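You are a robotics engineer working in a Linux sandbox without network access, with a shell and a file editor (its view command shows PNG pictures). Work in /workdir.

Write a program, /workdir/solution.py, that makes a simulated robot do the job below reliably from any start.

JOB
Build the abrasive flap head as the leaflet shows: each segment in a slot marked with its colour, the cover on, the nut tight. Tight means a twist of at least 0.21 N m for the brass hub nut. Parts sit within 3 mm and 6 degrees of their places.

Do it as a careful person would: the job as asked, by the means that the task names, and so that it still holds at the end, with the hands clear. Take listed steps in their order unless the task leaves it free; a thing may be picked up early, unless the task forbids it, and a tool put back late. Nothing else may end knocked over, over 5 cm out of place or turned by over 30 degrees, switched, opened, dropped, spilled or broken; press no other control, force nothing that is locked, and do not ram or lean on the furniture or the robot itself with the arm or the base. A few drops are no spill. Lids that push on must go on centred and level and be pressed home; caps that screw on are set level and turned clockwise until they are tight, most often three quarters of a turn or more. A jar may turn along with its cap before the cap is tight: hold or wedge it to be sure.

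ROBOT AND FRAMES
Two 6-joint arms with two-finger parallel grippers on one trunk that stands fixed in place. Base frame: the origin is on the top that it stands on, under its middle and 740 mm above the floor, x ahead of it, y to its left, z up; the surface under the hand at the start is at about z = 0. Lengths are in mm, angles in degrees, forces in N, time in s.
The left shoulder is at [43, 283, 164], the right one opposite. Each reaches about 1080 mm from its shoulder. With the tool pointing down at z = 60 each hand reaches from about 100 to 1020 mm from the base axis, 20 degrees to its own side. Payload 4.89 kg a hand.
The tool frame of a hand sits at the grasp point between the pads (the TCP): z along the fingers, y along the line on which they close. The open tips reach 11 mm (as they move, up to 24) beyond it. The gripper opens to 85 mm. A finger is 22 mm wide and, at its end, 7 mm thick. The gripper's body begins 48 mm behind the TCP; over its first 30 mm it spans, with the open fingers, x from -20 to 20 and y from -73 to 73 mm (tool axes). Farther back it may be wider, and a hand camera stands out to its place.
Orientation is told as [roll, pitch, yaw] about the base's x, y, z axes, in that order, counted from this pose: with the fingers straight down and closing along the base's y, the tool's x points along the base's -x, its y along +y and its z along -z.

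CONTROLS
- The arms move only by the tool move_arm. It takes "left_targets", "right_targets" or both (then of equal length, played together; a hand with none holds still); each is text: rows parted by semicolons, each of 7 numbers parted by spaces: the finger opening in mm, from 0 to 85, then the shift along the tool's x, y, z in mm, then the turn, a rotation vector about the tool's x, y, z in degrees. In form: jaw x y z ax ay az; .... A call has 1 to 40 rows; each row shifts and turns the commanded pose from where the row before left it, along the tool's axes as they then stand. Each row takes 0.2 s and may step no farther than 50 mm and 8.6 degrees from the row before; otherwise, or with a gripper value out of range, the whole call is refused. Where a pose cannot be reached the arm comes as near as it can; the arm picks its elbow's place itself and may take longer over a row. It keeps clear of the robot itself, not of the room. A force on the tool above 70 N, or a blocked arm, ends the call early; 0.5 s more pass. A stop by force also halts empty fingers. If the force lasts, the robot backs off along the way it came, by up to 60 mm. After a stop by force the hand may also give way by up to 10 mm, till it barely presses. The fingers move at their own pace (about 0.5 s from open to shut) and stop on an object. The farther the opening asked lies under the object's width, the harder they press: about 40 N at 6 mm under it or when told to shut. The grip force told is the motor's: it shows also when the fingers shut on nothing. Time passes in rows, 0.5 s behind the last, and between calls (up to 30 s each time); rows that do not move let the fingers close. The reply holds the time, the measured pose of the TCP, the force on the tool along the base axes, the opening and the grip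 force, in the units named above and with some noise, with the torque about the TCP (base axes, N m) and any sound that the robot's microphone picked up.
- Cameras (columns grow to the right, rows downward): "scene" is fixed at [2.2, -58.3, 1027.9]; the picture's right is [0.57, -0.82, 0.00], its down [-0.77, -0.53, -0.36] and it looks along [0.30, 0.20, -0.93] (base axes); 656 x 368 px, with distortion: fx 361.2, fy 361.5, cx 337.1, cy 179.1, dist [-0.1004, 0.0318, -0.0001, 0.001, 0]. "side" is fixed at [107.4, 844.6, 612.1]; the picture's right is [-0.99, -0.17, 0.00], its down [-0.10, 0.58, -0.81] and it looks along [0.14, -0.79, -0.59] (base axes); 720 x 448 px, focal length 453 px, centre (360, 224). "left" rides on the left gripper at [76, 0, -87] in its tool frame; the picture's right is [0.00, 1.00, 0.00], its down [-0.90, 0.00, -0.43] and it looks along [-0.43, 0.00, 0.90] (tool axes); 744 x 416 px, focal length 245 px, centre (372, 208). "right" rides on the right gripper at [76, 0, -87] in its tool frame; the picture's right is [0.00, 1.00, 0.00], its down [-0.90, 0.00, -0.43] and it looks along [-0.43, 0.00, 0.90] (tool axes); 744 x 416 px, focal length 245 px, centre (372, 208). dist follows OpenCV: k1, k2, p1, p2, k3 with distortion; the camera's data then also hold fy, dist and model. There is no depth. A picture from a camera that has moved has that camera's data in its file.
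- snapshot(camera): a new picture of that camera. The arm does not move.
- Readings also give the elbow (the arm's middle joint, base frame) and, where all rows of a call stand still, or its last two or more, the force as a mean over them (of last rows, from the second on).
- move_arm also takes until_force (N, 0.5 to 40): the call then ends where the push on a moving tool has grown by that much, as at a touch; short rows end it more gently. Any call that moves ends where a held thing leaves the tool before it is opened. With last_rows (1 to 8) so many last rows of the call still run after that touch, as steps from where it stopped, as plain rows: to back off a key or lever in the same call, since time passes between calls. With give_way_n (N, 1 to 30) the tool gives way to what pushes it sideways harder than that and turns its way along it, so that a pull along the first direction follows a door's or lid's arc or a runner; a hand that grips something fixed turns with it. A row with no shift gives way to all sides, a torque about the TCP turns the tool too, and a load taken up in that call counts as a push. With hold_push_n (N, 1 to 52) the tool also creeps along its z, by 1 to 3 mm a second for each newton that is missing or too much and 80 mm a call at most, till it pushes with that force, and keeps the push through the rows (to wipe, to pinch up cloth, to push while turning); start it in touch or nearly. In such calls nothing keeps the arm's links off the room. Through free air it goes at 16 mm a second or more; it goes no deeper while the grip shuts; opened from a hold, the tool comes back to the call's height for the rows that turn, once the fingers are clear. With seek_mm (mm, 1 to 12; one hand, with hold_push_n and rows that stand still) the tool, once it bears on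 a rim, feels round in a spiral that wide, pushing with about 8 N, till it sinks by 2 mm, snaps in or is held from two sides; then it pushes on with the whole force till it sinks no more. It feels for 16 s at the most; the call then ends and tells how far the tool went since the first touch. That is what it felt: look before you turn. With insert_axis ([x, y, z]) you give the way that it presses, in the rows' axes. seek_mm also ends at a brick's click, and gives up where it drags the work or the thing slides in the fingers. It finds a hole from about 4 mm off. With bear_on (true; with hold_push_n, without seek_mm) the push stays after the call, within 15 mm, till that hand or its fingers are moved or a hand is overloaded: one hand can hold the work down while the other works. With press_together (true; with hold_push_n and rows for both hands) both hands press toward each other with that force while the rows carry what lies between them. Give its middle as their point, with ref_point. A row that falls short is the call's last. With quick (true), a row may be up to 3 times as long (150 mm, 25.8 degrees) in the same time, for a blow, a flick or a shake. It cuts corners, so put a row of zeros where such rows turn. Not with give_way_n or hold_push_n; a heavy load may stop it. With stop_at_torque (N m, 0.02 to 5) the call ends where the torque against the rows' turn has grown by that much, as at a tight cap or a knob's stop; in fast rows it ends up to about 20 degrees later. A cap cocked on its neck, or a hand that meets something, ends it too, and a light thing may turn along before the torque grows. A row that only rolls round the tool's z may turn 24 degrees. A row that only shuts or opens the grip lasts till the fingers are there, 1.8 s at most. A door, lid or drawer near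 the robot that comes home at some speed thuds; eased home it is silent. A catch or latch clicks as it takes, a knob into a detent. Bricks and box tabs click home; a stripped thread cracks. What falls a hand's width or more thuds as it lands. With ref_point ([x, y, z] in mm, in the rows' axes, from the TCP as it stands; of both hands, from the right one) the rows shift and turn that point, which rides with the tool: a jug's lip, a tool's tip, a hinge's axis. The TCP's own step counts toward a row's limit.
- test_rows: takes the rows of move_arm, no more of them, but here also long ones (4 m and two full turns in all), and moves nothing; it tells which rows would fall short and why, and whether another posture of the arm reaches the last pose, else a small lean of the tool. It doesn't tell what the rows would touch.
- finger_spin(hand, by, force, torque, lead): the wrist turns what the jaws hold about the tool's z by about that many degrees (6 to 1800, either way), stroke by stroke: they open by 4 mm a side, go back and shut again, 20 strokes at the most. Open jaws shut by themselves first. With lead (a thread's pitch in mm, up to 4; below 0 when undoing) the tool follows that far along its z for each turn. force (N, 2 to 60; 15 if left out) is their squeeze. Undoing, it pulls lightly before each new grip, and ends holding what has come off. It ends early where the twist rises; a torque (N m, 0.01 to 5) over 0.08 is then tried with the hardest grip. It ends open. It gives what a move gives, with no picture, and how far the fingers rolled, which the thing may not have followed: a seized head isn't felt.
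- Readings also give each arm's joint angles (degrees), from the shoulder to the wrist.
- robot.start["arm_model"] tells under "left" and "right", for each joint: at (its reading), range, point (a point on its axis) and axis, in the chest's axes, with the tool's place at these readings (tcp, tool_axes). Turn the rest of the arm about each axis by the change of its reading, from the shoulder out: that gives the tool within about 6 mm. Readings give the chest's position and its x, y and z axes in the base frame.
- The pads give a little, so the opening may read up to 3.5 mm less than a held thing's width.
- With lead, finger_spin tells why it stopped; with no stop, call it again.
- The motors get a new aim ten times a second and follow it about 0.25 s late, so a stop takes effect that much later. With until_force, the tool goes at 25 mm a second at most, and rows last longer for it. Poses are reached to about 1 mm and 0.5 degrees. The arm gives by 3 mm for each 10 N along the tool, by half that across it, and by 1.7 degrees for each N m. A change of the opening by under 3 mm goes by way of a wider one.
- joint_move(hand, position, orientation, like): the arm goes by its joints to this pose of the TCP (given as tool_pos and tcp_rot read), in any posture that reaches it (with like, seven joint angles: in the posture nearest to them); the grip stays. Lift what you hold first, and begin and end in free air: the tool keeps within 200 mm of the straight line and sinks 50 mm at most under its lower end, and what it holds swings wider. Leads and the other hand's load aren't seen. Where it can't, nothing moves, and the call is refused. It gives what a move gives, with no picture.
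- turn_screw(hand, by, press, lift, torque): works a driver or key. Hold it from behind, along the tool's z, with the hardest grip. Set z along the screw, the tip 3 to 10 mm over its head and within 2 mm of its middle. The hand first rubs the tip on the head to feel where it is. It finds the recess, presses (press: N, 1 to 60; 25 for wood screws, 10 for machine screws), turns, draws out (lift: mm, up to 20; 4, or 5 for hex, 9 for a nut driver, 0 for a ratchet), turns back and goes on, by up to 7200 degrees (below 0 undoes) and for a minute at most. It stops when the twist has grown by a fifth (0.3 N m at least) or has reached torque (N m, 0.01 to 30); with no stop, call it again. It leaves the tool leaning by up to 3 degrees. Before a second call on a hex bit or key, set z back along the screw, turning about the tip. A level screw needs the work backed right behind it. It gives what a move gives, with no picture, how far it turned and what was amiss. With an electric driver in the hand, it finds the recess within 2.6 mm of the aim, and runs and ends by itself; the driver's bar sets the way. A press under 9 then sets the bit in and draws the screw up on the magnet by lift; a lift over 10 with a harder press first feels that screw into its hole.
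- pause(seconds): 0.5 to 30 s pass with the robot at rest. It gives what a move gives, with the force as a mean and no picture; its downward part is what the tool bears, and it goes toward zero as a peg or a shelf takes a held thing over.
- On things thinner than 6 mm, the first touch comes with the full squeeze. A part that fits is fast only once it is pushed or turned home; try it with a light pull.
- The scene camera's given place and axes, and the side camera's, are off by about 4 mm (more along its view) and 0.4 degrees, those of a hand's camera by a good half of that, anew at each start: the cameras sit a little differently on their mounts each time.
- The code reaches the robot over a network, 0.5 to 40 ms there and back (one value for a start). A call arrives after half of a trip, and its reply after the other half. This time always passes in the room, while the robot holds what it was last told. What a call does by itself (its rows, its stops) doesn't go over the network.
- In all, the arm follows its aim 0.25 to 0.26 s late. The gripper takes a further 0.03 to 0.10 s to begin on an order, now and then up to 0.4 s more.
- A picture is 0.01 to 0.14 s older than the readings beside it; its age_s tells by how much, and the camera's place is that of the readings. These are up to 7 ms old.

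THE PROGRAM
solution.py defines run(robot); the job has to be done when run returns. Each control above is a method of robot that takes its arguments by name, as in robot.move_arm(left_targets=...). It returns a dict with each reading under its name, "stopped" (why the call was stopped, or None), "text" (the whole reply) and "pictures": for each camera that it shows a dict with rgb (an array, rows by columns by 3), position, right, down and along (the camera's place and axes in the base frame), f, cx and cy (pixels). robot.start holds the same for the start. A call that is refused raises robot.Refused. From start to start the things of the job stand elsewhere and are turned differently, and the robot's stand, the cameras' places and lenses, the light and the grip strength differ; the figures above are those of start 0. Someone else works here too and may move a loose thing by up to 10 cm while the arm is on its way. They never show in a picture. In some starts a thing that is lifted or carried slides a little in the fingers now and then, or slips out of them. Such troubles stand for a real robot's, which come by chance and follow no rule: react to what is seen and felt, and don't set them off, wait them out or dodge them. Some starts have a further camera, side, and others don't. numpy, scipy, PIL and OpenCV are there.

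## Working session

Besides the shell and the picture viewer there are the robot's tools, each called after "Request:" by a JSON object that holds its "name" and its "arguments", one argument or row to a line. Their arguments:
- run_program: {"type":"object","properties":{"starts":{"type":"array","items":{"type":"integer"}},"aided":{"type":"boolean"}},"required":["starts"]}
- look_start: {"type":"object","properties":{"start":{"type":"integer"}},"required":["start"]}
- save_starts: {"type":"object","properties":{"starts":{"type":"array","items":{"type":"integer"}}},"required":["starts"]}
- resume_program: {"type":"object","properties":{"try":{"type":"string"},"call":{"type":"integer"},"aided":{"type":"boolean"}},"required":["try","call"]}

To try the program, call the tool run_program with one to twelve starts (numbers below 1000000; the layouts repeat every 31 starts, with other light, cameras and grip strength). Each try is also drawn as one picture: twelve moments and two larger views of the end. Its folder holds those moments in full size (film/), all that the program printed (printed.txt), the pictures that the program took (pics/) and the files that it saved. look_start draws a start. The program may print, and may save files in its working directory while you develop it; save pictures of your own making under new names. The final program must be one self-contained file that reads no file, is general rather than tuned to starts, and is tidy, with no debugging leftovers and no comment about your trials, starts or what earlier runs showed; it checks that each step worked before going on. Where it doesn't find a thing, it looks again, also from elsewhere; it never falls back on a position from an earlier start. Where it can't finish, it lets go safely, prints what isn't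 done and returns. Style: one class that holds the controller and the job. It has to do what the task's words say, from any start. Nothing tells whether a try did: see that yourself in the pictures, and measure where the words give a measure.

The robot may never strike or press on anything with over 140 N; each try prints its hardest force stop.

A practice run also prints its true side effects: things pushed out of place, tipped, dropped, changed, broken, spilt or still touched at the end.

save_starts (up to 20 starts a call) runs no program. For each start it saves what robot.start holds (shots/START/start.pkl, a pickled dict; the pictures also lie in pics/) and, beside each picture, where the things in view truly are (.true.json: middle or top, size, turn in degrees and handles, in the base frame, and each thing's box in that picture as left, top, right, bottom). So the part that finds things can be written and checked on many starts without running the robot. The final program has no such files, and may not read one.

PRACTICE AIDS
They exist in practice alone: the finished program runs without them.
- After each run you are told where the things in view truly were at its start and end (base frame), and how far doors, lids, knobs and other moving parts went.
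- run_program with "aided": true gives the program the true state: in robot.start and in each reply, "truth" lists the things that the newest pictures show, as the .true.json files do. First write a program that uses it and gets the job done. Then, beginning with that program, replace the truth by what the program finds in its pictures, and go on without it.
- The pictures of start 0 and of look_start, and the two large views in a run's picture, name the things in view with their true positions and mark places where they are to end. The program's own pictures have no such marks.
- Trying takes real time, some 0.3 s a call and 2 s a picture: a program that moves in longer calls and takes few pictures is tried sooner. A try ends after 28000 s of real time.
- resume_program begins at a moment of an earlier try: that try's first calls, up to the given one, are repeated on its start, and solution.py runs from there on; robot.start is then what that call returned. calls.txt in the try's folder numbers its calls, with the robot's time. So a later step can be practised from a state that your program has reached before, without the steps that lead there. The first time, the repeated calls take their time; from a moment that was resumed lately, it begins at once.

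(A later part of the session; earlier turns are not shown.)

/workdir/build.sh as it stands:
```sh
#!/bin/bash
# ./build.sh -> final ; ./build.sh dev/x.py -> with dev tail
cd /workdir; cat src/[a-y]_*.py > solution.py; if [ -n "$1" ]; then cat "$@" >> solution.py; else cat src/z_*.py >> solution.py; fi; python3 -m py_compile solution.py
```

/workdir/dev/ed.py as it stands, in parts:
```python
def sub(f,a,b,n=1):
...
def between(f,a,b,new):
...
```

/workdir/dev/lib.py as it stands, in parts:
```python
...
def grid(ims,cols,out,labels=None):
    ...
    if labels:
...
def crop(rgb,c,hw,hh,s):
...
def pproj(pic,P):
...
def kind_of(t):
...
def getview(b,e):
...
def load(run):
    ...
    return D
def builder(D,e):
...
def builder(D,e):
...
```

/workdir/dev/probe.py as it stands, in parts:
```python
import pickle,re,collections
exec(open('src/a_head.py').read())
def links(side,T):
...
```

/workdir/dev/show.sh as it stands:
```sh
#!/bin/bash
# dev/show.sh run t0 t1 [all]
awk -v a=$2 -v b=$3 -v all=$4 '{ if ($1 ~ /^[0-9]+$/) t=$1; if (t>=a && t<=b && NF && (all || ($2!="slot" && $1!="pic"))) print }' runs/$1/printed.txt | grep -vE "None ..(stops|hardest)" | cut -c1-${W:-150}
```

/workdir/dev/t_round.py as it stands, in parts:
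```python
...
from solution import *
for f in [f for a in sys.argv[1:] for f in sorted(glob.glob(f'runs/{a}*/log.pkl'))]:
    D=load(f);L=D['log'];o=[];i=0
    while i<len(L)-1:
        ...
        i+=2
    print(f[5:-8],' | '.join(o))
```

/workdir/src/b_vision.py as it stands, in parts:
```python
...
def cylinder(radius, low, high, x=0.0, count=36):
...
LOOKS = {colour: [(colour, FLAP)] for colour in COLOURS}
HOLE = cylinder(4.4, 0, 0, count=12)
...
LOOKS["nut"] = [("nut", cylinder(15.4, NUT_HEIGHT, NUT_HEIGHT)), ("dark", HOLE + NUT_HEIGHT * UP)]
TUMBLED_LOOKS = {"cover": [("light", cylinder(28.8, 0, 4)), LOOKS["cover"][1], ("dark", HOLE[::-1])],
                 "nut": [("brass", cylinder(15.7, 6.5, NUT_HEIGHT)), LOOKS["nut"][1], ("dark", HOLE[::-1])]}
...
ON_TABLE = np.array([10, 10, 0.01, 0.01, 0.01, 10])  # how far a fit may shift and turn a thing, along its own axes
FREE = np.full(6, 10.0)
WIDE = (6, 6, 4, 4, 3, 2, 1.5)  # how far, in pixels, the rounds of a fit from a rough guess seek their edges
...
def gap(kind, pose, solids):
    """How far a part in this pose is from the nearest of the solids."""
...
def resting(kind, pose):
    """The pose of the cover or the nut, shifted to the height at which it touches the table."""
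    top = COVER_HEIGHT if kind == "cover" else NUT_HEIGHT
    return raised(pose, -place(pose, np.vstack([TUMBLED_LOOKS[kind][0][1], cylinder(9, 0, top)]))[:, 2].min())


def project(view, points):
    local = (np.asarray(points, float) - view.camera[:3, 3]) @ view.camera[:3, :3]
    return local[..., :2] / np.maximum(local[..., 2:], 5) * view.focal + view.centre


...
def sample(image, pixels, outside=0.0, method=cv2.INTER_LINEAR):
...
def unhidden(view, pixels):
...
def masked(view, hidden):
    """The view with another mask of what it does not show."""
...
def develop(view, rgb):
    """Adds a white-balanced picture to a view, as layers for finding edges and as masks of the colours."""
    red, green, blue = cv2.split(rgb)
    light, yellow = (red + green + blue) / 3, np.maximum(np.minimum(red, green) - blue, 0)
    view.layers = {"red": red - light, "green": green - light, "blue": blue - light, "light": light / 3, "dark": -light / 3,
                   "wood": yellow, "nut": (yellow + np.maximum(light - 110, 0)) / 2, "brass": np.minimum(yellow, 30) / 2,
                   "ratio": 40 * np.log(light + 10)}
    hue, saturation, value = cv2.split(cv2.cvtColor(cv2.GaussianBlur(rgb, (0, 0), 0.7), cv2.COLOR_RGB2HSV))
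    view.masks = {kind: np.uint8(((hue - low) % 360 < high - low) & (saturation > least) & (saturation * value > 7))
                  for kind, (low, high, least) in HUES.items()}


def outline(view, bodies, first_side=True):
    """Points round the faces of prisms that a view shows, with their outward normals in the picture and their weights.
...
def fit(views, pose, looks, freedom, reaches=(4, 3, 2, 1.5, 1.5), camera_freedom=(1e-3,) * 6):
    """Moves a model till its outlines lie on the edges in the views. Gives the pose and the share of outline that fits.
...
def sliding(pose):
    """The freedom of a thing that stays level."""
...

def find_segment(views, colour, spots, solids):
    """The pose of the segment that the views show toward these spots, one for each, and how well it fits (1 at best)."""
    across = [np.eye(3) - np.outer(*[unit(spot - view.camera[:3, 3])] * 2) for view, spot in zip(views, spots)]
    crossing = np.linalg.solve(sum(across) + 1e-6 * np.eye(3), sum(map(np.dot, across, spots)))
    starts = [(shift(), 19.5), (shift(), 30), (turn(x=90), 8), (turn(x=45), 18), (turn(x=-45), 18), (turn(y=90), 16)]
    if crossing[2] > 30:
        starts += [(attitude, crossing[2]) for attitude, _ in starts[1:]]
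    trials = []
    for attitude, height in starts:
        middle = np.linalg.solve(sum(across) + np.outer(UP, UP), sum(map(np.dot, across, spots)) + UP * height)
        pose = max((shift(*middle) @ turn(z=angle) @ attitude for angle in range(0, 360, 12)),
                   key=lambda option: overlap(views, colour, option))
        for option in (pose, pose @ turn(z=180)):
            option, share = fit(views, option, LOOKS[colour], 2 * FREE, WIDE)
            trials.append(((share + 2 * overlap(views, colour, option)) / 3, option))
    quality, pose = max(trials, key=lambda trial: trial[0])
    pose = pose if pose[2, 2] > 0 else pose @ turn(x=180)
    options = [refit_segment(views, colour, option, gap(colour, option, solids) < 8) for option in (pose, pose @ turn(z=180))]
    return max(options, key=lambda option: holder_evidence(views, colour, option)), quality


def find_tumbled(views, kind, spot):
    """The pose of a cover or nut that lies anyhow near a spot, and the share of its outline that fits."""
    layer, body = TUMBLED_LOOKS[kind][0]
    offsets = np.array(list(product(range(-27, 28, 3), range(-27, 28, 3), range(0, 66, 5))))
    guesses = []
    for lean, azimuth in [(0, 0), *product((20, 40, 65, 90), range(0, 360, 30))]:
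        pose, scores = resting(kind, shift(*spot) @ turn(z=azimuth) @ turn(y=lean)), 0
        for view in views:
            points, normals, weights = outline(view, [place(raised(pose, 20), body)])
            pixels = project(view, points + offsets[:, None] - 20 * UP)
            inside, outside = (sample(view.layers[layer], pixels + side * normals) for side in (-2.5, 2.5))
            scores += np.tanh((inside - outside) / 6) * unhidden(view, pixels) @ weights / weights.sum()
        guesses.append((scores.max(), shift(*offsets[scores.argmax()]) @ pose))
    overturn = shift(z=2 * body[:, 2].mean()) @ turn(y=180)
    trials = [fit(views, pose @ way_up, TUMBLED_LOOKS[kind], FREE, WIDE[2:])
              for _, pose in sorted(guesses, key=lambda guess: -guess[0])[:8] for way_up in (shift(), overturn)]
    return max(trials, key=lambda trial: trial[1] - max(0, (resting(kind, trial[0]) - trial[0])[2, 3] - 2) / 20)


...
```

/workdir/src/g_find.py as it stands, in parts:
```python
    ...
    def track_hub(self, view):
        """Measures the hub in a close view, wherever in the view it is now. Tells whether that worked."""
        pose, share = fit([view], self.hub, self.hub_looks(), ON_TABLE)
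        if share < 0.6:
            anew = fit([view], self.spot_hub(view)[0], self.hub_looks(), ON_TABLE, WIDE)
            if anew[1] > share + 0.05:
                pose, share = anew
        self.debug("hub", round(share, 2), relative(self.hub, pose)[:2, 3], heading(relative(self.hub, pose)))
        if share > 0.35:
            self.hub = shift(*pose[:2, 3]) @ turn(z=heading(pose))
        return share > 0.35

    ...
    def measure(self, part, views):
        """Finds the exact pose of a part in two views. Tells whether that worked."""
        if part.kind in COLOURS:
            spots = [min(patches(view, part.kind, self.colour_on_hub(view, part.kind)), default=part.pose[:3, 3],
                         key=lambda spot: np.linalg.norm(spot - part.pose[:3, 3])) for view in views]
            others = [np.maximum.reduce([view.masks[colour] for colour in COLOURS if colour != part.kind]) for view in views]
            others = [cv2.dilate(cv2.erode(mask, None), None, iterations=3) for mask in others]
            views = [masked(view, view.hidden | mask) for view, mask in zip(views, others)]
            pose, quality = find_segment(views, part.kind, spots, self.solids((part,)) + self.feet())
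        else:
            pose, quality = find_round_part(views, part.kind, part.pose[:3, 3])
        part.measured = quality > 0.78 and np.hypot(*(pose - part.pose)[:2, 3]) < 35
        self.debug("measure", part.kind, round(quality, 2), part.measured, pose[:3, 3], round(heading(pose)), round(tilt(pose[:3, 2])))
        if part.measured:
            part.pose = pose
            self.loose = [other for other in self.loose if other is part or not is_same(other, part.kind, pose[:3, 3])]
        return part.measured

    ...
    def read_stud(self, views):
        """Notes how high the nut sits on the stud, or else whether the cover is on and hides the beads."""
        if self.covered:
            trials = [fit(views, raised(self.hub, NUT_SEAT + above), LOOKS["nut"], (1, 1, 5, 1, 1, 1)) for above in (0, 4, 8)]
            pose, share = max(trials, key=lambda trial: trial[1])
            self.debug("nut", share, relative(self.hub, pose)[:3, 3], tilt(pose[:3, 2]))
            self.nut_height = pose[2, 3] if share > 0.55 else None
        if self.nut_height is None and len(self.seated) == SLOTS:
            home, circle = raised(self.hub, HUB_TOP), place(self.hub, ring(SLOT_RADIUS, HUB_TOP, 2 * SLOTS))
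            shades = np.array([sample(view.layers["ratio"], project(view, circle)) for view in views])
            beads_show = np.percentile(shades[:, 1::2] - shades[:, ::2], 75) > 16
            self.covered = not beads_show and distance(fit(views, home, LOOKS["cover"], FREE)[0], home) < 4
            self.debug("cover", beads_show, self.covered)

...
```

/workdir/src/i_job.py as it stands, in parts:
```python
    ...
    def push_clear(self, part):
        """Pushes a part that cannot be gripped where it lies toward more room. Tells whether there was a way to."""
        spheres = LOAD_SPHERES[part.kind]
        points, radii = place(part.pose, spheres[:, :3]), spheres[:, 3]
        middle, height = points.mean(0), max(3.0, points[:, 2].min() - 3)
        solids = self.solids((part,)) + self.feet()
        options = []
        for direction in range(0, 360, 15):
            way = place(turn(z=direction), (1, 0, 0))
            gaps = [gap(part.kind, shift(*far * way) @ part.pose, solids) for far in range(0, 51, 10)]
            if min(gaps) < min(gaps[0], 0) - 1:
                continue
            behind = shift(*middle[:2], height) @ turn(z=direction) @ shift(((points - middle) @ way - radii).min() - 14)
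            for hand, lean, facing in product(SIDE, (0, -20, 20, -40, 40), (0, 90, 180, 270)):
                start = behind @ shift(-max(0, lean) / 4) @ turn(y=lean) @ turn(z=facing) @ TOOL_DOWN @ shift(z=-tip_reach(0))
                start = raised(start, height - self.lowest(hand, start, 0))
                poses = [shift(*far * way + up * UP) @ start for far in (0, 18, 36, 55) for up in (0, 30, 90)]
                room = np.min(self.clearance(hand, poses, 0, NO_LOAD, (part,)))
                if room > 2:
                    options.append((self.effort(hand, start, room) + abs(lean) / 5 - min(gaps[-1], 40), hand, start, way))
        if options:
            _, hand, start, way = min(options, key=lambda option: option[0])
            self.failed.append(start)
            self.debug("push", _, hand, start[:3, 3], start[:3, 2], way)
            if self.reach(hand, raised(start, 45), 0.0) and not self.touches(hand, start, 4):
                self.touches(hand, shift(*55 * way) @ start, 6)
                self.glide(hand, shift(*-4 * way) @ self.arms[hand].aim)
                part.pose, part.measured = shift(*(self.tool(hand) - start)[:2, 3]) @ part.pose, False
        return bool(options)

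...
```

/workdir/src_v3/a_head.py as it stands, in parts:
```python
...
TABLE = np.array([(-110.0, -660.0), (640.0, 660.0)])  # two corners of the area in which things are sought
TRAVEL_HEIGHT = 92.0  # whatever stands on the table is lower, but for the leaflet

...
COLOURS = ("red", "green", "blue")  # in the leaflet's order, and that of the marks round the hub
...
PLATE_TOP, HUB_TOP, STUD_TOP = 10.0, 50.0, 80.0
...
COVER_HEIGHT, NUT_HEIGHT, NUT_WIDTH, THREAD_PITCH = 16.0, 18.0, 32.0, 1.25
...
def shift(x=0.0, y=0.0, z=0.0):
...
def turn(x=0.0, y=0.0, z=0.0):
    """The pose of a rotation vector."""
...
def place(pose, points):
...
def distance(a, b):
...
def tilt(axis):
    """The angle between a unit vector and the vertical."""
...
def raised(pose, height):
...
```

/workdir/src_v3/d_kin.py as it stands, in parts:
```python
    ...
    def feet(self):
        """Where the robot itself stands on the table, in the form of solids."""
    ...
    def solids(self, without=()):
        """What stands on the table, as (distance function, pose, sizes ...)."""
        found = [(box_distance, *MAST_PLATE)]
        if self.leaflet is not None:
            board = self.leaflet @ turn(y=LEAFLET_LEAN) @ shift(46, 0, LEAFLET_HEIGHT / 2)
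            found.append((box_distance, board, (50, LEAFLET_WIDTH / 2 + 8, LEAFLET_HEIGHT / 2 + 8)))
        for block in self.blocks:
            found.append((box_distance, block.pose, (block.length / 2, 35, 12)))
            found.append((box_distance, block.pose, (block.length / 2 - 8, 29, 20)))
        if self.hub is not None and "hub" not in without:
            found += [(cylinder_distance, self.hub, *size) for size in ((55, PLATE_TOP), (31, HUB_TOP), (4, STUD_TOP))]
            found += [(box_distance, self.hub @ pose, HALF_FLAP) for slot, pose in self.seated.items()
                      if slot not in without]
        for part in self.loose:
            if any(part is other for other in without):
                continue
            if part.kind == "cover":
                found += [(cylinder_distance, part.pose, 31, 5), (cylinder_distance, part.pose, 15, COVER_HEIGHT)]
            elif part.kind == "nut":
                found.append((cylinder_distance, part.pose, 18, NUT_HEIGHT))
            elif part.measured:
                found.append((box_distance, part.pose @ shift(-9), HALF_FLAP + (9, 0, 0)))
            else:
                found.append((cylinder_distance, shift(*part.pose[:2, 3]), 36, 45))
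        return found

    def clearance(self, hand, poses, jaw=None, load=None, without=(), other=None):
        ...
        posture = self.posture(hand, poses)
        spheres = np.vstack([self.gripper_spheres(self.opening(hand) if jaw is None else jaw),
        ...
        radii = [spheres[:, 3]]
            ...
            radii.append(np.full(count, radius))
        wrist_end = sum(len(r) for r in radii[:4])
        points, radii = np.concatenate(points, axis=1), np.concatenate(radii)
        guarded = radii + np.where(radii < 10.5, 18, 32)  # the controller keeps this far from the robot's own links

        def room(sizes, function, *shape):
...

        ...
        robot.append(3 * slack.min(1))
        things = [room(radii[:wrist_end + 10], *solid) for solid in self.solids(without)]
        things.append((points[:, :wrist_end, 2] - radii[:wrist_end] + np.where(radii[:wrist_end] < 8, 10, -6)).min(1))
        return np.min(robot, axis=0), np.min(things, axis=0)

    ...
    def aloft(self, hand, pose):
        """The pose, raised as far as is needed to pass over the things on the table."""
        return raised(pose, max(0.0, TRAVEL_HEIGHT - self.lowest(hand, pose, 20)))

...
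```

View /workdir/v_x.png

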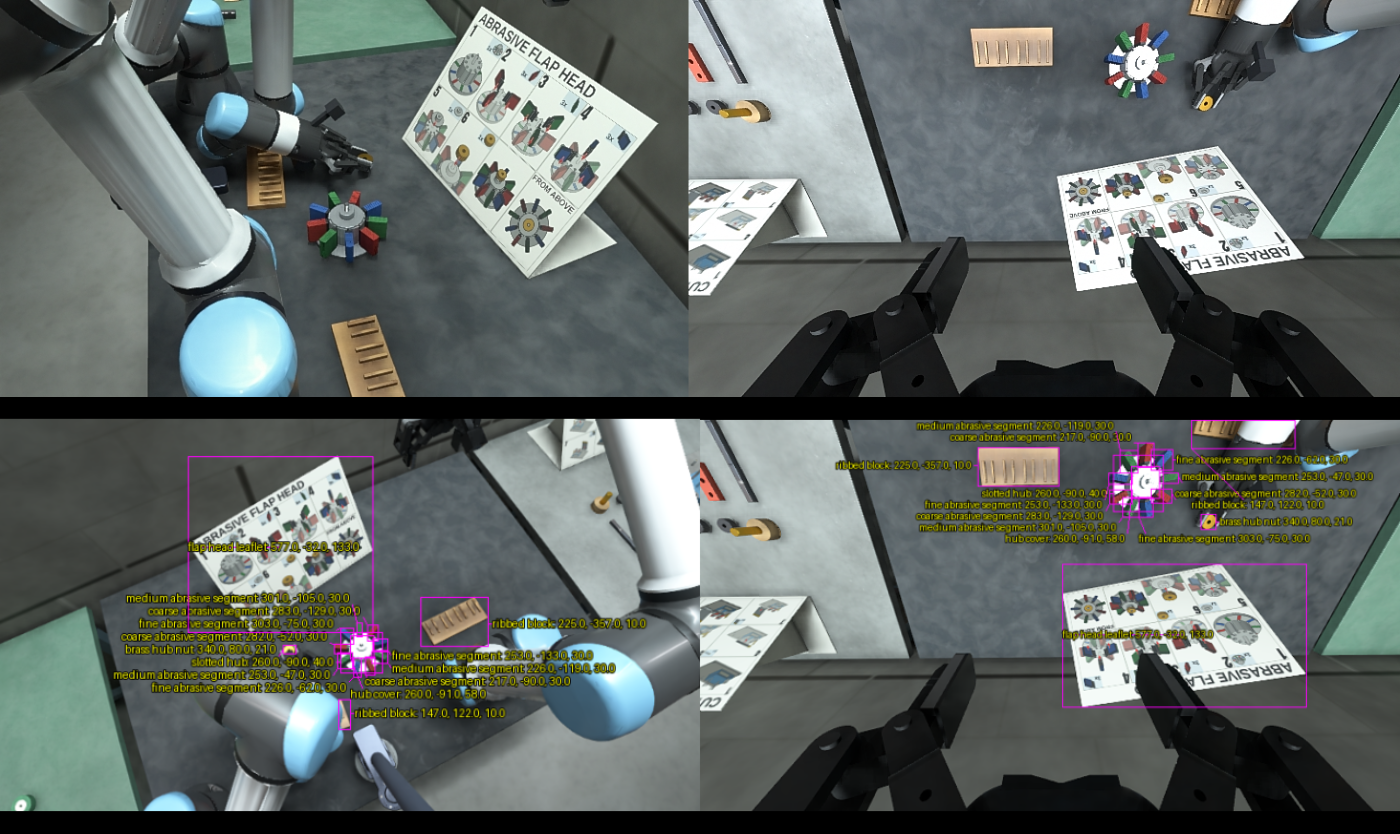

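```bash
cd /workdir && ./build.sh dev/tail.py && (python3 dev/t_plan.py > /tmp/plan_before.txt 2>&1 &) ; sleep 3; python3 - <<'E'
exec(open('dev/ed.py').read())
between('d_kin.py','        things = [room(radii[:wrist_end + 10]','        return np.min(robot','''        padded = (radii + 30 * (np.arange(len(radii)) >= hand_end))[:forearm_end]  # the joints' housings stand out
        things = [room(padded, *solid) for solid in self.solids(without)]
        things.append((points[:, :forearm_end, 2] - padded + np.where(padded < 8, 10, -6)).min(1))
''')
sub('d_kin.py','        wrist_end = sum(len(r) for r in radii[:4])\n','        hand_end, wrist_end, forearm_end = np.cumsum([len(group) for group in radii])[[1, 3, 4]]\n')
sub('d_kin.py','max(0.0, TRAVEL_HEIGHT - self.lowest','max(0.0, TRAVEL_HEIGHT + NUT_HEIGHT * self.covered - self.lowest')
sub('a_head.py','is lower, but for the leaflet','is lower, but for the leaflet and the nut on its stud')
sub('d_kin.py','''            found += [(cylinder_distance, self.hub, *size) for size in ((55, PLATE_TOP), (31, HUB_TOP), (4, STUD_TOP))]
''','''            sizes = [(55, PLATE_TOP), (31, HUB_TOP), (4, STUD_TOP)] + [(29, HUB_TOP + 4), (16, STUD_TOP + 12)] * self.covered
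            found += [(cylinder_distance, self.hub, *size) for size in sizes]
''')
sub('g_find.py','self.covered = not beads_show and distance(','self.covered = bool(not beads_show and distance(')
sub('g_find.py','FREE)[0], home) < 4','FREE)[0], home) < 4)')
sub('g_find.py','self.covered = bool(not beads_show and distance(fit(views, home, LOOKS["cover"], FREE)[0], home) < 4)','self.covered = not beads_show and distance(fit(views, home, LOOKS["cover"], FREE)[0], home) < 4')
sub('g_find.py','share > 0.35','share > 0.28',0)
E
./build.sh dev/tail.py; python3 dev/t_plan.py > /tmp/plan_after.txt 2>&1; sleep 20; diff <(sed 's/ t[0-9]*$//' /tmp/plan_before.txt) <(sed 's/ t[0-9]*$//' /tmp/plan_after.txt) | grep '^[<>]' | cut -c1-260; grep -c . /tmp/plan_after.txt;  grep -E "FAIL|NOVIEW" /tmp/plan_after.txt | cut -c1-200
```

```text
< 42 [306. 213.] 0 blue[240, 376]: r s0 back c37 | blue[87, -219]: r s30  c40 | nut[19, 215]: move(l w32 s29 c40)
> 42 [306. 213.] 0 blue[240, 376]: r s0 back c37 | blue[87, -219]: move(r w50 s29 c36) | nut[19, 215]: move(l w32 s29 c40)
< 13 [ 360. -140.] 1 green[163, 276]: l s30  c42 | blue[213, -357]: r s30  c35
> 13 [ 360. -140.] 1 green[163, 276]: l s30  c42 | blue[213, -357]: l s0 back c38
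< 28 [369. -72.] 1 red[262, 99]: move(l w50 s51 c63) | blue[304, 344]: move(l w50 s45 c52)
> 28 [369. -72.] 1 red[262, 99]: move(r w50 s36 c67) | blue[304, 344]: move(l w50 s45 c52)
31
20 [135.  -1.] 0 red[390, 73]: l s15  c27 | red[298, 313]: move(r w12 s0 c28)l s30  c43 | green[413, -110]: move(r w50 s0 c24)move(r w50 s0 c23)move(r w50 s0 c23)FAIL | blue[305, -265]: move(l w50 s0 
```

```bash
cd /workdir && W=100 dev/show.sh 028_start16 966 1680 | grep -E "measure|pre |put down|closed" | awk '{ if($2=="measure") print $1,"m",$4,$5,$6,$7,$8,"t"$NF; else if($2=="pre") print "  pre",$3,$4,$5,$6; else if($2=="closed") print "  closed",$3; else print "  put",$4,$NF}' | tr '\n' ';'; echo; echo;  W=100 dev/show.sh 028_start19 843 1560 | grep -E "measure|pre |put down|closed|push|move" | awk '{ if($2=="measure") print $1,"m",$4,$5,$6,$7,$8,"t"$NF; else if($2=="pre") print "  pre",$3,$4,$5,$6; else if($2=="closed") print "  closed",$3; else print "  "$2,$4,$NF}' | tr '\n' ';'
```

```text
966 m 0.87 True [304.88, -29.44, 22.31] t160;971 m 0.97 True [300.32, -28.85, 22.42] t159;  pre 0.61 [0.19, -0.01, 0.0];  closed 31.90;  put 263.11 180.00;1011 m 0.89 True [343.53, -107.81, 22.8] t156;  pre 0.34 [-0.45, -0.09, -0.0];1040 m 0.92 True [342.98, -112.71, 18.62] t178;  pre 0.53 [0.69, 0.25, -0.0];  closed 31.30;  put 263.10 180.00;1133 m 0.89 True [339.33, -115.74, 18.73] t177;  pre 0.44 [0.83, 0.75, -0.0];1177 m 0.93 True [338.02, -120.09, 22.7] t157;  pre 0.28 [-0.26, -0.44, -0.0];1208 m 0.93 True [335.66, -114.75, 22.28] t160;  pre 0.33 [-2.02, 0.15, -0.0];1264 m 0.90 True [342.85, -119.12, 22.55] t158;  pre 0.49 [-0.86, 0.11, 0.0];1305 m 0.97 True [344.04, -116.42, 22.25] t160;  pre 0.27 [-1.46, -0.31, -0.0];1336 m 0.95 True [343.78, -113.39, 22.56] t158;  pre 0.34 [-1.47, -0.24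, -0.0];1388 m 0.93 True [342.77, -112.13, 22.53] t158;  pre 0.35 [-0.42, 0.36, -0.0];1430 m 0.97 True [337.5, -119.53, 22.38] t159;  pre 0.58 [0.81, 0.11, 0.0];  closed 31.40;  put 168.17 75.00;1487 m 0.90 True [216.88, -76.32, 17.71] t97;  pre 0.41 [0.0, -0.19, 0.47];1542 m 0.88 True [229.89, -98.09, 15.57] t88;  pre 0.57 [0.0, 0.32, 0.34];  closed 31.70;  put 21.94 0.00;1583 m 0.96 True [344.37, -111.12, 22.73] t157;  pre 0.63 [-0.27, -0.15, 0.0];  closed 31.60;  put 168.05 75.00;1637 m 0.86 True [218.6, -72.39, 17.5] t96;  pre 0.59 [-0.0, 0.29, -0.24];  closed 31.90;  put 30.44 0.00;

843 m 1.04 True [340.56, -32.71, 22.08] t161;848 m 1.03 True [332.19, -32.3, 3.08] t20;  closed 11.80;867 m 1.05 True [333.5, -34.41, 2.74] t18;872 m 0.89 True [338.61, -27.7, 22.79] t156;  pre 0.34 [-0.92, 0.21, -0.0];902 m 0.90 True [337.2, -38.17, 23.34] t151;  pre 0.43 [1.77, -0.16, 0.0];926 m 0.96 True [330.96, -31.37, 23.49] t150;  pre 0.16 [-0.47, -0.5, 0.0];973 m 0.90 True [333.46, -29.68, 22.6] t158;  pre 0.27 [-0.97, 0.17, -0.0];998 m 0.98 True [343.19, -32.08, 23.56] t149;  pre 0.30 [-0.04, 0.11, 0.0];1021 m 0.94 True [333.23, -37.72, 23.63] t148;  pre 0.44 [1.72, -0.02, 0.0];1059 m 0.91 True [339.11, -27.24, 23.33] t152;  pre 0.28 [-0.32, -0.29, -0.0];1084 m 0.98 True [340.5, -33.45, 21.96] t162;  pre 0.58 [-0.4, 0.34, 0.0];  closed 31.40;  put 264.01 180.00;1133 m 0.94 True [365.95, -189.71, 23.52] t149;  pre 0.48 [-0.14, 0.55, 0.0];1174 m 0.89 True [371.61, -188.29, 18.83] t177;  pre 0.38 [1.57, 0.89, -0.0];1216 m 0.98 True [367.66, -188.81, 22.4] t159;  pre 0.33 [-1.77, -0.19, -0.0];1249 m 1.03 True [375.11, -183.46, 23.47] t150;  pre 0.50 [-0.28, -0.0, -0.0];  closed 30.70;  put 152.30 60.00;1314 m 0.81 True [372.41, 47.22, 18.36] t99;  pre 0.36 [0.0, 0.07, 0.81];1338 m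 0.84 True [372.32, 21.06, 15.47] t88;  pre 0.50 [-0.0, -0.27, 0.58];  closed 31.00;  put 23.09 0.00;1399 m 1.13 True [333.13, -139.07, -0.0] t0;  pre 0.90 [-0.56, -0.07, 0.0];  closed 31.70;1441 m 1.11 True [282.93, -137.05, 0.0] t0;1468 m 1.09 True [282.8, -137.02, 0.0] t0;  closed 12.30;1486 m 1.02 True [283.1, -136.93, -0.0] t0;1489 m 1.03 True [283.07, -137.25, 0.0] t0;  closed 12.20;1506 m 0.90 True [282.04, -137.82, -0.0] t0;1511 m 1.01 True [282.07, -137.77, 0.0] t0;1517 m 0.91 True [282.25, -137.74, 0.0] t0;  closed 7.90;  move 80 0;
```

```bash
cd /workdir && cat > dev/v_nut.py <<'E'
exec(open('dev/lib.py').read())
from solution import *
ims=[];lab=[]
for run in ('028_start16','028_start19','028_start17'):
    D=load(run);n={}
    for i,e in enumerate(D['log']):
        if e['tag'][1] not in('pick','views_of'): continue
        for t in e['truth']:
            if kind_of(t)=='nut' and t['tilt']>60:
                c=pproj(e['pic'],t['centre']);d=np.linalg.norm(np.array(t['centre'])-e['pic']['position']);k=(t['tilt']>120,e['tag'][1])
                if d>215 or n.get(k,0)>=(1 if k[1]=='pick' else 2): continue
                n[k]=n.get(k,0)+1;b=builder(D,e);v=getview(b,e);h=26*245/d
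                ims.append(np.vstack([crop(x,c,h,h,75/h)[:149,:149] for x in(v.rgb,np.dstack([np.uint8(v.layers['brass']*17)]*3))]));lab.append('%s:%d t%d %s'%(run[-2:],i,t['tilt'],k[1][0]))
grid(ims,9,'v_x.png',lab)
E
./build.sh dev/tail.py; python3 dev/v_nut.py
```

```text
(no output)
```

View /workdir/v_x.png

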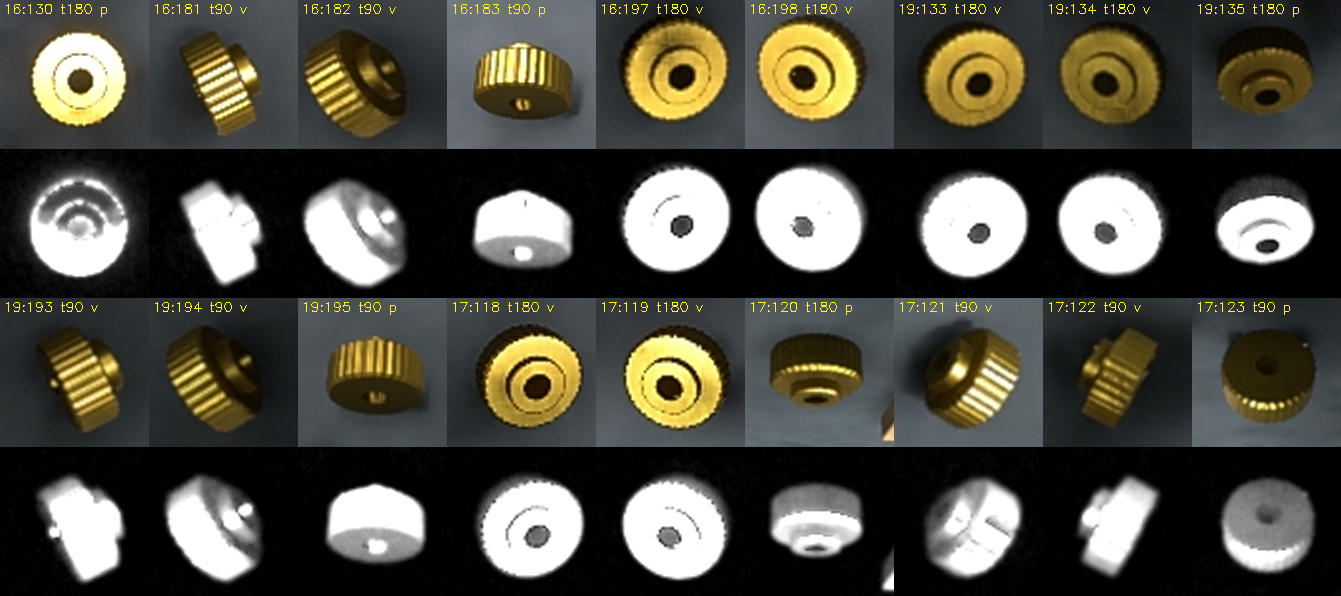

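```bash
cd /workdir && python3 - <<'E'
exec(open('dev/ed.py').read())
sub('b_vision.py','"brass": np.minimum(yellow, 30) / 2,\n                   "ratio"','\n                   "brass": np.minimum(20 * yellow / (light + 6), 12), "ratio"')
sub('b_vision.py','/ 2, \n','/ 2,\n')
between('b_vision.py','TUMBLED_LOOKS =','HUES =','''TUMBLED_LOOKS = {"cover": [("ratio", cylinder(28.8, 0, 4)), LOOKS["cover"][1], ("dark", HOLE[::-1])],
                 "nut": [("brass", cylinder(15.7, 6.5, NUT_HEIGHT)), LOOKS["nut"][1], ("dark", HOLE[::-1])]}
NECKS = {"cover": cylinder(12.5, 4, COVER_HEIGHT), "nut": cylinder(8.5, 0, 6.5)}
RESTING_TILTS = {"cover": (0, 144, 180), "nut": (0, 41, 90, 180)}
''')
between('b_vision.py','    top = COVER_HEIGHT if kind','\n\ndef project','''    return raised(pose, -place(pose, np.vstack([TUMBLED_LOOKS[kind][0][1], NECKS[kind]]))[:, 2].min())
''')
between('b_vision.py','def find_tumbled',None,'''def contrast(view, layer, bodies, offsets):
    """How much of the bodies' outline stands out in a layer, for each offset of the bodies."""
    middle = offsets.mean(0)
    points, normals, weights = outline(view, [body + middle for body in bodies])
    pixels = project(view, points + offsets[:, None] - middle)
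    inside, outside = (sample(view.layers[layer], pixels + side * normals) for side in (-2.5, 2.5))
    return np.tanh((inside - outside) / 6) * unhidden(view, pixels) @ weights / weights.sum()


def find_tumbled(views, kind, spot, tilts, propped):
    """The pose of a cover or nut near a spot, and the share of its outline that fits.

    It rests on the table with one of the tilts, or, if it is propped, it may lie higher and anyhow.
    """
    layer, body = TUMBLED_LOOKS[kind][0]
    offsets = np.array(list(product(range(-27, 28, 3), range(-27, 28, 3), range(0, 66, 5) if propped else [0])))

    def standing_out(pose, shifts):
        return sum(contrast(view, layer, [place(pose, body), place(pose, NECKS[kind])], shifts) for view in views)

    guesses, trials = [], []
    for lean in tilts:
        attitude = resting(kind, turn(y=lean) @ shift(z=-9))
        for azimuth in range(0, 360, 30 if lean % 180 else 360):
            frame = shift(*spot[:2]) @ turn(z=azimuth)
            scores = standing_out(frame @ attitude, offsets)
            guesses.append((scores.max() + (lean % 180 == 0), shift(*offsets[scores.argmax()]) @ frame, attitude))
    for _, frame, attitude in sorted(guesses, key=lambda guess: -guess[0])[:12]:
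        looks = [(name, place(attitude, shape)) for name, shape in TUMBLED_LOOKS[kind]]
        frame, share = fit(views, frame, looks, FREE if propped else ON_TABLE, WIDE[2:])
        trials.append((frame @ attitude, share))
    return max(trials, key=lambda trial: trial[1] + standing_out(trial[0], np.zeros((1, 3)))[0])


def find_round_part(views, kind, spot, solids):
    """The pose of the cover or nut near a spot, and how well it fits, on the scale of find_segment."""
    pose, share = fit(views, shift(*spot[:2]), LOOKS[kind], ON_TABLE, WIDE)
    if share > 0.85:
        return pose, share
    pose, share = find_tumbled(views, kind, spot, RESTING_TILTS[kind], False)
    if gap(kind, pose, solids) < 8:
        propped, propped_share = find_tumbled(views, kind, spot, (0, 20, 40, 65, 90, 115, 140, 160, 180), True)
        if propped_share > share + 0.15 and propped[2, 3] > resting(kind, propped)[2, 3] - 3:
            return propped, propped_share + 0.28
    if tilt(pose[:3, 2]) < 1:
        pose, level_share = fit(views, pose, LOOKS[kind], ON_TABLE)
        share = max(share, level_share - 0.13)
    return pose, share + 0.28


''')
sub('g_find.py','find_round_part(views, part.kind, part.pose[:3, 3])','find_round_part(views, part.kind, part.pose[:3, 3], solids)')
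sub('g_find.py','spots, self.solids((part,)) + self.feet())','spots, solids)')
sub('g_find.py','''        if part.kind in COLOURS:
            spots = [min(''','''        solids = self.solids((part,)) + self.feet()
        if part.kind in COLOURS:
            spots = [min(''')
s=open('dev/t_round.py').read()
s=s.replace("        i+=2\n","""            if t['tilt']==0 and ok and tilt(p.pose[:3,2])<1 and np.linalg.norm(place(p.pose,(0,0,t['size'][2]/2))-t['centre'])<2: o[-1]='.'
            if 60<t['tilt']<120:
                for v in vs:
                    im=v.rgb.copy();P=project(v,outline(v,[place(p.pose,x) for x in (TUMBLED_LOOKS[k][0][1],NECKS[k])])[0]);c=pproj(v.e['pic'],t['centre']);im=crop(im,c,35,35,2)
                    for x in P: cv2.circle(im,tuple(np.int32((x-c+35)*2)),1,(255,0,255),-1)
                    ims.append(im)
            if ok and t['tilt']>10 and i+2<len(L) and L[i+2]['tag'][1]=='pick':
                v=getview(builder(D,L[i+2]),L[i+2]);P,s=fit([masked(v,v.fingers)],p.pose,TUMBLED_LOOKS[k],sliding(p.pose)/8,WIDE);o[-1]+=' pre%.2f'%s
        i+=2
""").replace("for f in [f for","ims=[]\nfor f in [f for")+"if ims: grid(ims,10,'v_x.png')\n"
s=s.replace("' | '.join(o)","' | '.join(o).replace('. | ','.')")
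open('dev/t_round.py','w').write(s)
E
./build.sh dev/tail.py; python3 dev/t_round.py 026 027 028 025_start5 025_start10 023_start18 | sed -E 's/ [0-9]s//g' | cut -c1-1300
```

```text
026_start10 ...
026_start25 .23:c t180 z8 q1.07 [0.7, -0.1, 0.0] t180 pre0.79 | .37:n t90 z16 q0.87 [0.5, -0.5, 1.8] t91
026_start5 ....54:n t0 z9 q0.63 no | 63:c t14 z14 q1.14 [0.3, 0.1, 0.4] t14 | 65:c t14 z14 q1.11 [-0.1, 0.0, 0.8] t14
026_start9 ...49:n t41 z13 q0.98 [0.6, -0.3, -0.6] t41 pre0.59
027_start13 .83:c t2 z58 q0.97 [1.2, -0.0, 0.9] t5 | 85:c t2 z58 q1.04 [0.8, 0.3, -0.3] t1 | .97:c t66 z29 q0.80 [0.6, 0.5, -0.5] t65 | 117:c t66 z29 q0.85 [0.2, 0.6, 1.0] t66 | 121:c t66 z29 q0.78 no | 166:c t66 z29 q0.93 [0.1, 0.3, 0.4] t66 pre0.70 | .178:c t2 z57 q1.07 [0.1, 0.2, -0.1] t2
027_start14 ....99:c t166 z11 q1.04 [-0.5, 0.2, 0.2] t165 pre0.75 | ..131:n t90 z16 q0.71 no | ...
027_start15 ....129:c t2 z57 q1.04 [0.5, -0.3, 0.8] t3 | 131:c t2 z57 q0.98 [0.8, -0.2, 0.6] t3 | .144:n t180 z9 q0.56 no | 146:n t180 z9 q0.62 no | 148:n t180 z9 q0.74 no | 150:n t180 z9 q0.71 no | 152:n t180 z9 q0.64 no | 154:n t180 z9 q0.69 no | 156:n t180 z9 q0.67 no | 170:n t180 z9 q0.76 no | 172:n t180 z9 q0.78 no | 174:n t180 z9 q0.80 [2.3, 1.2, -0.0] t0 | 184:n t180 z9 q0.69 no | 186:n t180 z9 q0.86 [0.8, 1.7, -0.0] t0 | 188:n t180 z9 q0.62 no | 194:n t180 z9 q0.65 no | 196:n t180 z9 q0.69 no | 198:n t180 z9 q0.60 no | 206:n t180 z9 q0.42 no | 208:n t180 z9 q0.75 no | 210:n t180 z9 q0.83 [-0.4, 0.0, 0.0] t180 | 218:n t180 z9 q0.66 no | 220:n t180 z9 q0.75 no | 222:n t180 z9 q0.89 [-0.9, 0.3, -0.0] t0 pre0.55
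027_start8 ..83:c t2 z57 q0.94 [-0.2, 0.4, -10.9] t175 | 85:c t2 z57 q0.94 [1.2, 0.3, 0.6] t6 | 94:c t2 z57 q0.92 [-0.0, -0.6, -11.2] t176 | 96:c t2 z57 q1.03 [-0.0, -0.4, 0.6] t2 | 105:c t2 z57 q0.96 [-0.4, -0.5, -10.4] t174 | 107:c t2 z57 q0.95 [0.0, -0.5, 0.4] t2 | .
028_start16 ......88:c t180 z8 q1.09 [0.1, 0.0, 0.0] t180 pre0.40 | 91:c t180 z8 q1.00 [0.2, 0.4, 0.0] t180 pre0.78 | 94:c t180 z8 q1.06 [0.4, 0.1, 0.0] t180 pre0.76 | 103:c t180 z8 q1.02 [0.2, 0.1, 0.0] t180 pre0.79 | 106:c t180 z8 q1.05 [0.2, -0.0, 0.0] t180 pre0.76 | ..122:n t180 z9 q0.87 [-0.0, -1.5, 0.0] t180 | 124:n t180 z9 q0.88 [0.2, -1.2, 0.0] t180 | 126:n t180 z9 q0.80 [-0.2, -2.3, 0.0] t180 | 128:n t180 z9 q0.85 [-0.4, 0.3, -0.0] t0 pre0.70 | 181:n t90 z16 q0.75 no | 194:n t90 z16 q0.82 [0.4, 0.0, -0.2] t90 pre0.49 | 197:n t180 z9 q0.90 [-1.3, 0.1, 4.0] t161 pre0.66 | 200:n t90 z16 q0.80 [-0.4, -0.5, -0.2] t90 pre0.62 | .222:n t180 z9 q0.95 [0.8, -0.4, 3.3] t165 pre0.43
028_start17 ..........118:n t180 z9 q1.07 [-0.1, -0.3, 2.4] t178 pre0.52 | 121:n t90 z16 q0.73 no | .145:n t90 z16 q0.89 [-0.5, -1.0, -0.2] t90 pre0.53 | ..
028_start19 .....111:c t144 z14 q1.06 [-0.0, -0.2, -0.2] t144 pre0.74 | ..127:n t180 z9 q0.86 [-3.7, -0.1, -0.0] t0 | 129:n t180 z9 q0.87 [-3.9, 0.0, -0.0] t0 | 131:n t180 z9 q0.85 [1.0, 0.3, 0.0] t180 | 133:n t180 z9 q1.00 [-0.4, -0.3, 2.9] t176 pre0.61 | 136:n t180 z9 q0.81 [1.0, 0.0, 0.0] t180 pre0.37 | 139:n t180 z9 q0.81 [0.8, -0.6, 0.0] t180 pre0.63 | 148:n t180 z9 q0.84 [0.9, -0.8, 0.0] t180 pre0.51 | 151:n t180 z9 q0.88 [0.3, -0.5, -0.0] t0 pre0.57 | 154:n t180 z9 q1.05 [-0.7, -0.2, 3.5] t175 pre0.60 | 163:n t180 z9 q0.97 [-0.2, -1.8, 3.6] t164 pre0.39 | 166:n t180 z9 q0.96 [0.8, 0.2, 4.2] t162 pre0.56 | 169:n t180 z9 q0.95 [0.1, -1.0, 3.8] t159 pre0.22 | 180:n t180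 z9 q1.04 [-0.2, 0.4, 3.2] t176 pre0.70 | 183:n t180 z9 q0.97 [-0.3, -0.8, 3.8] t165 pre0.39 | 186:n t180 z9 q0.98 [-0.5, 1.7, 4.1] t158 pre0.72 | 193:n t90 z15 q0.72 no | 196:n t90 z15 q0.77 no | ......232:n t0 z9 q0.70 no | .236:n t0 z9 q0.71 no
028_start23 ....91:c t180 z8 q1.09 [-0.2, 0.3, 0.0] t180 pre0.82 | 94:c t180 z8 q1.01 [0.4, -0.4, 0.0] t180 pre0.38 | 97:c t180 z8 q1.03 [0.2, -0.6, 0.0] t180 pre0.82 | .119:c t42 z25 q0.58 no | 121:c t42 z25 q0.91 [0.3, 0.4, 0.5] t43 | 123:c t42 z25 q1.01 [-0.2, 0.3, 0.6] t42 | 125:c t42 z25 q1.07 [-0.1, 0.2, -0.6] t42 pre0.68 | ...155:c t0 z58 q0.74 no | 163:c t0 z58 q0.73 no | 171:c t0 z58 q0.57 no | 181:c t0 z58 q0.58 no | 193:c t0 z58 q0.64 no | 201:c t0 z58 q0.57 no | .217:c t0 z58 q0.74 no
025_start5 ....229:c t2 z58 q1.00 [0.5, -0.2, -1.0] t2
025_start10 ......190:c t2 z57 q1.01 [-0.0, -0.3, 0.4] t3
023_start18 .............
```

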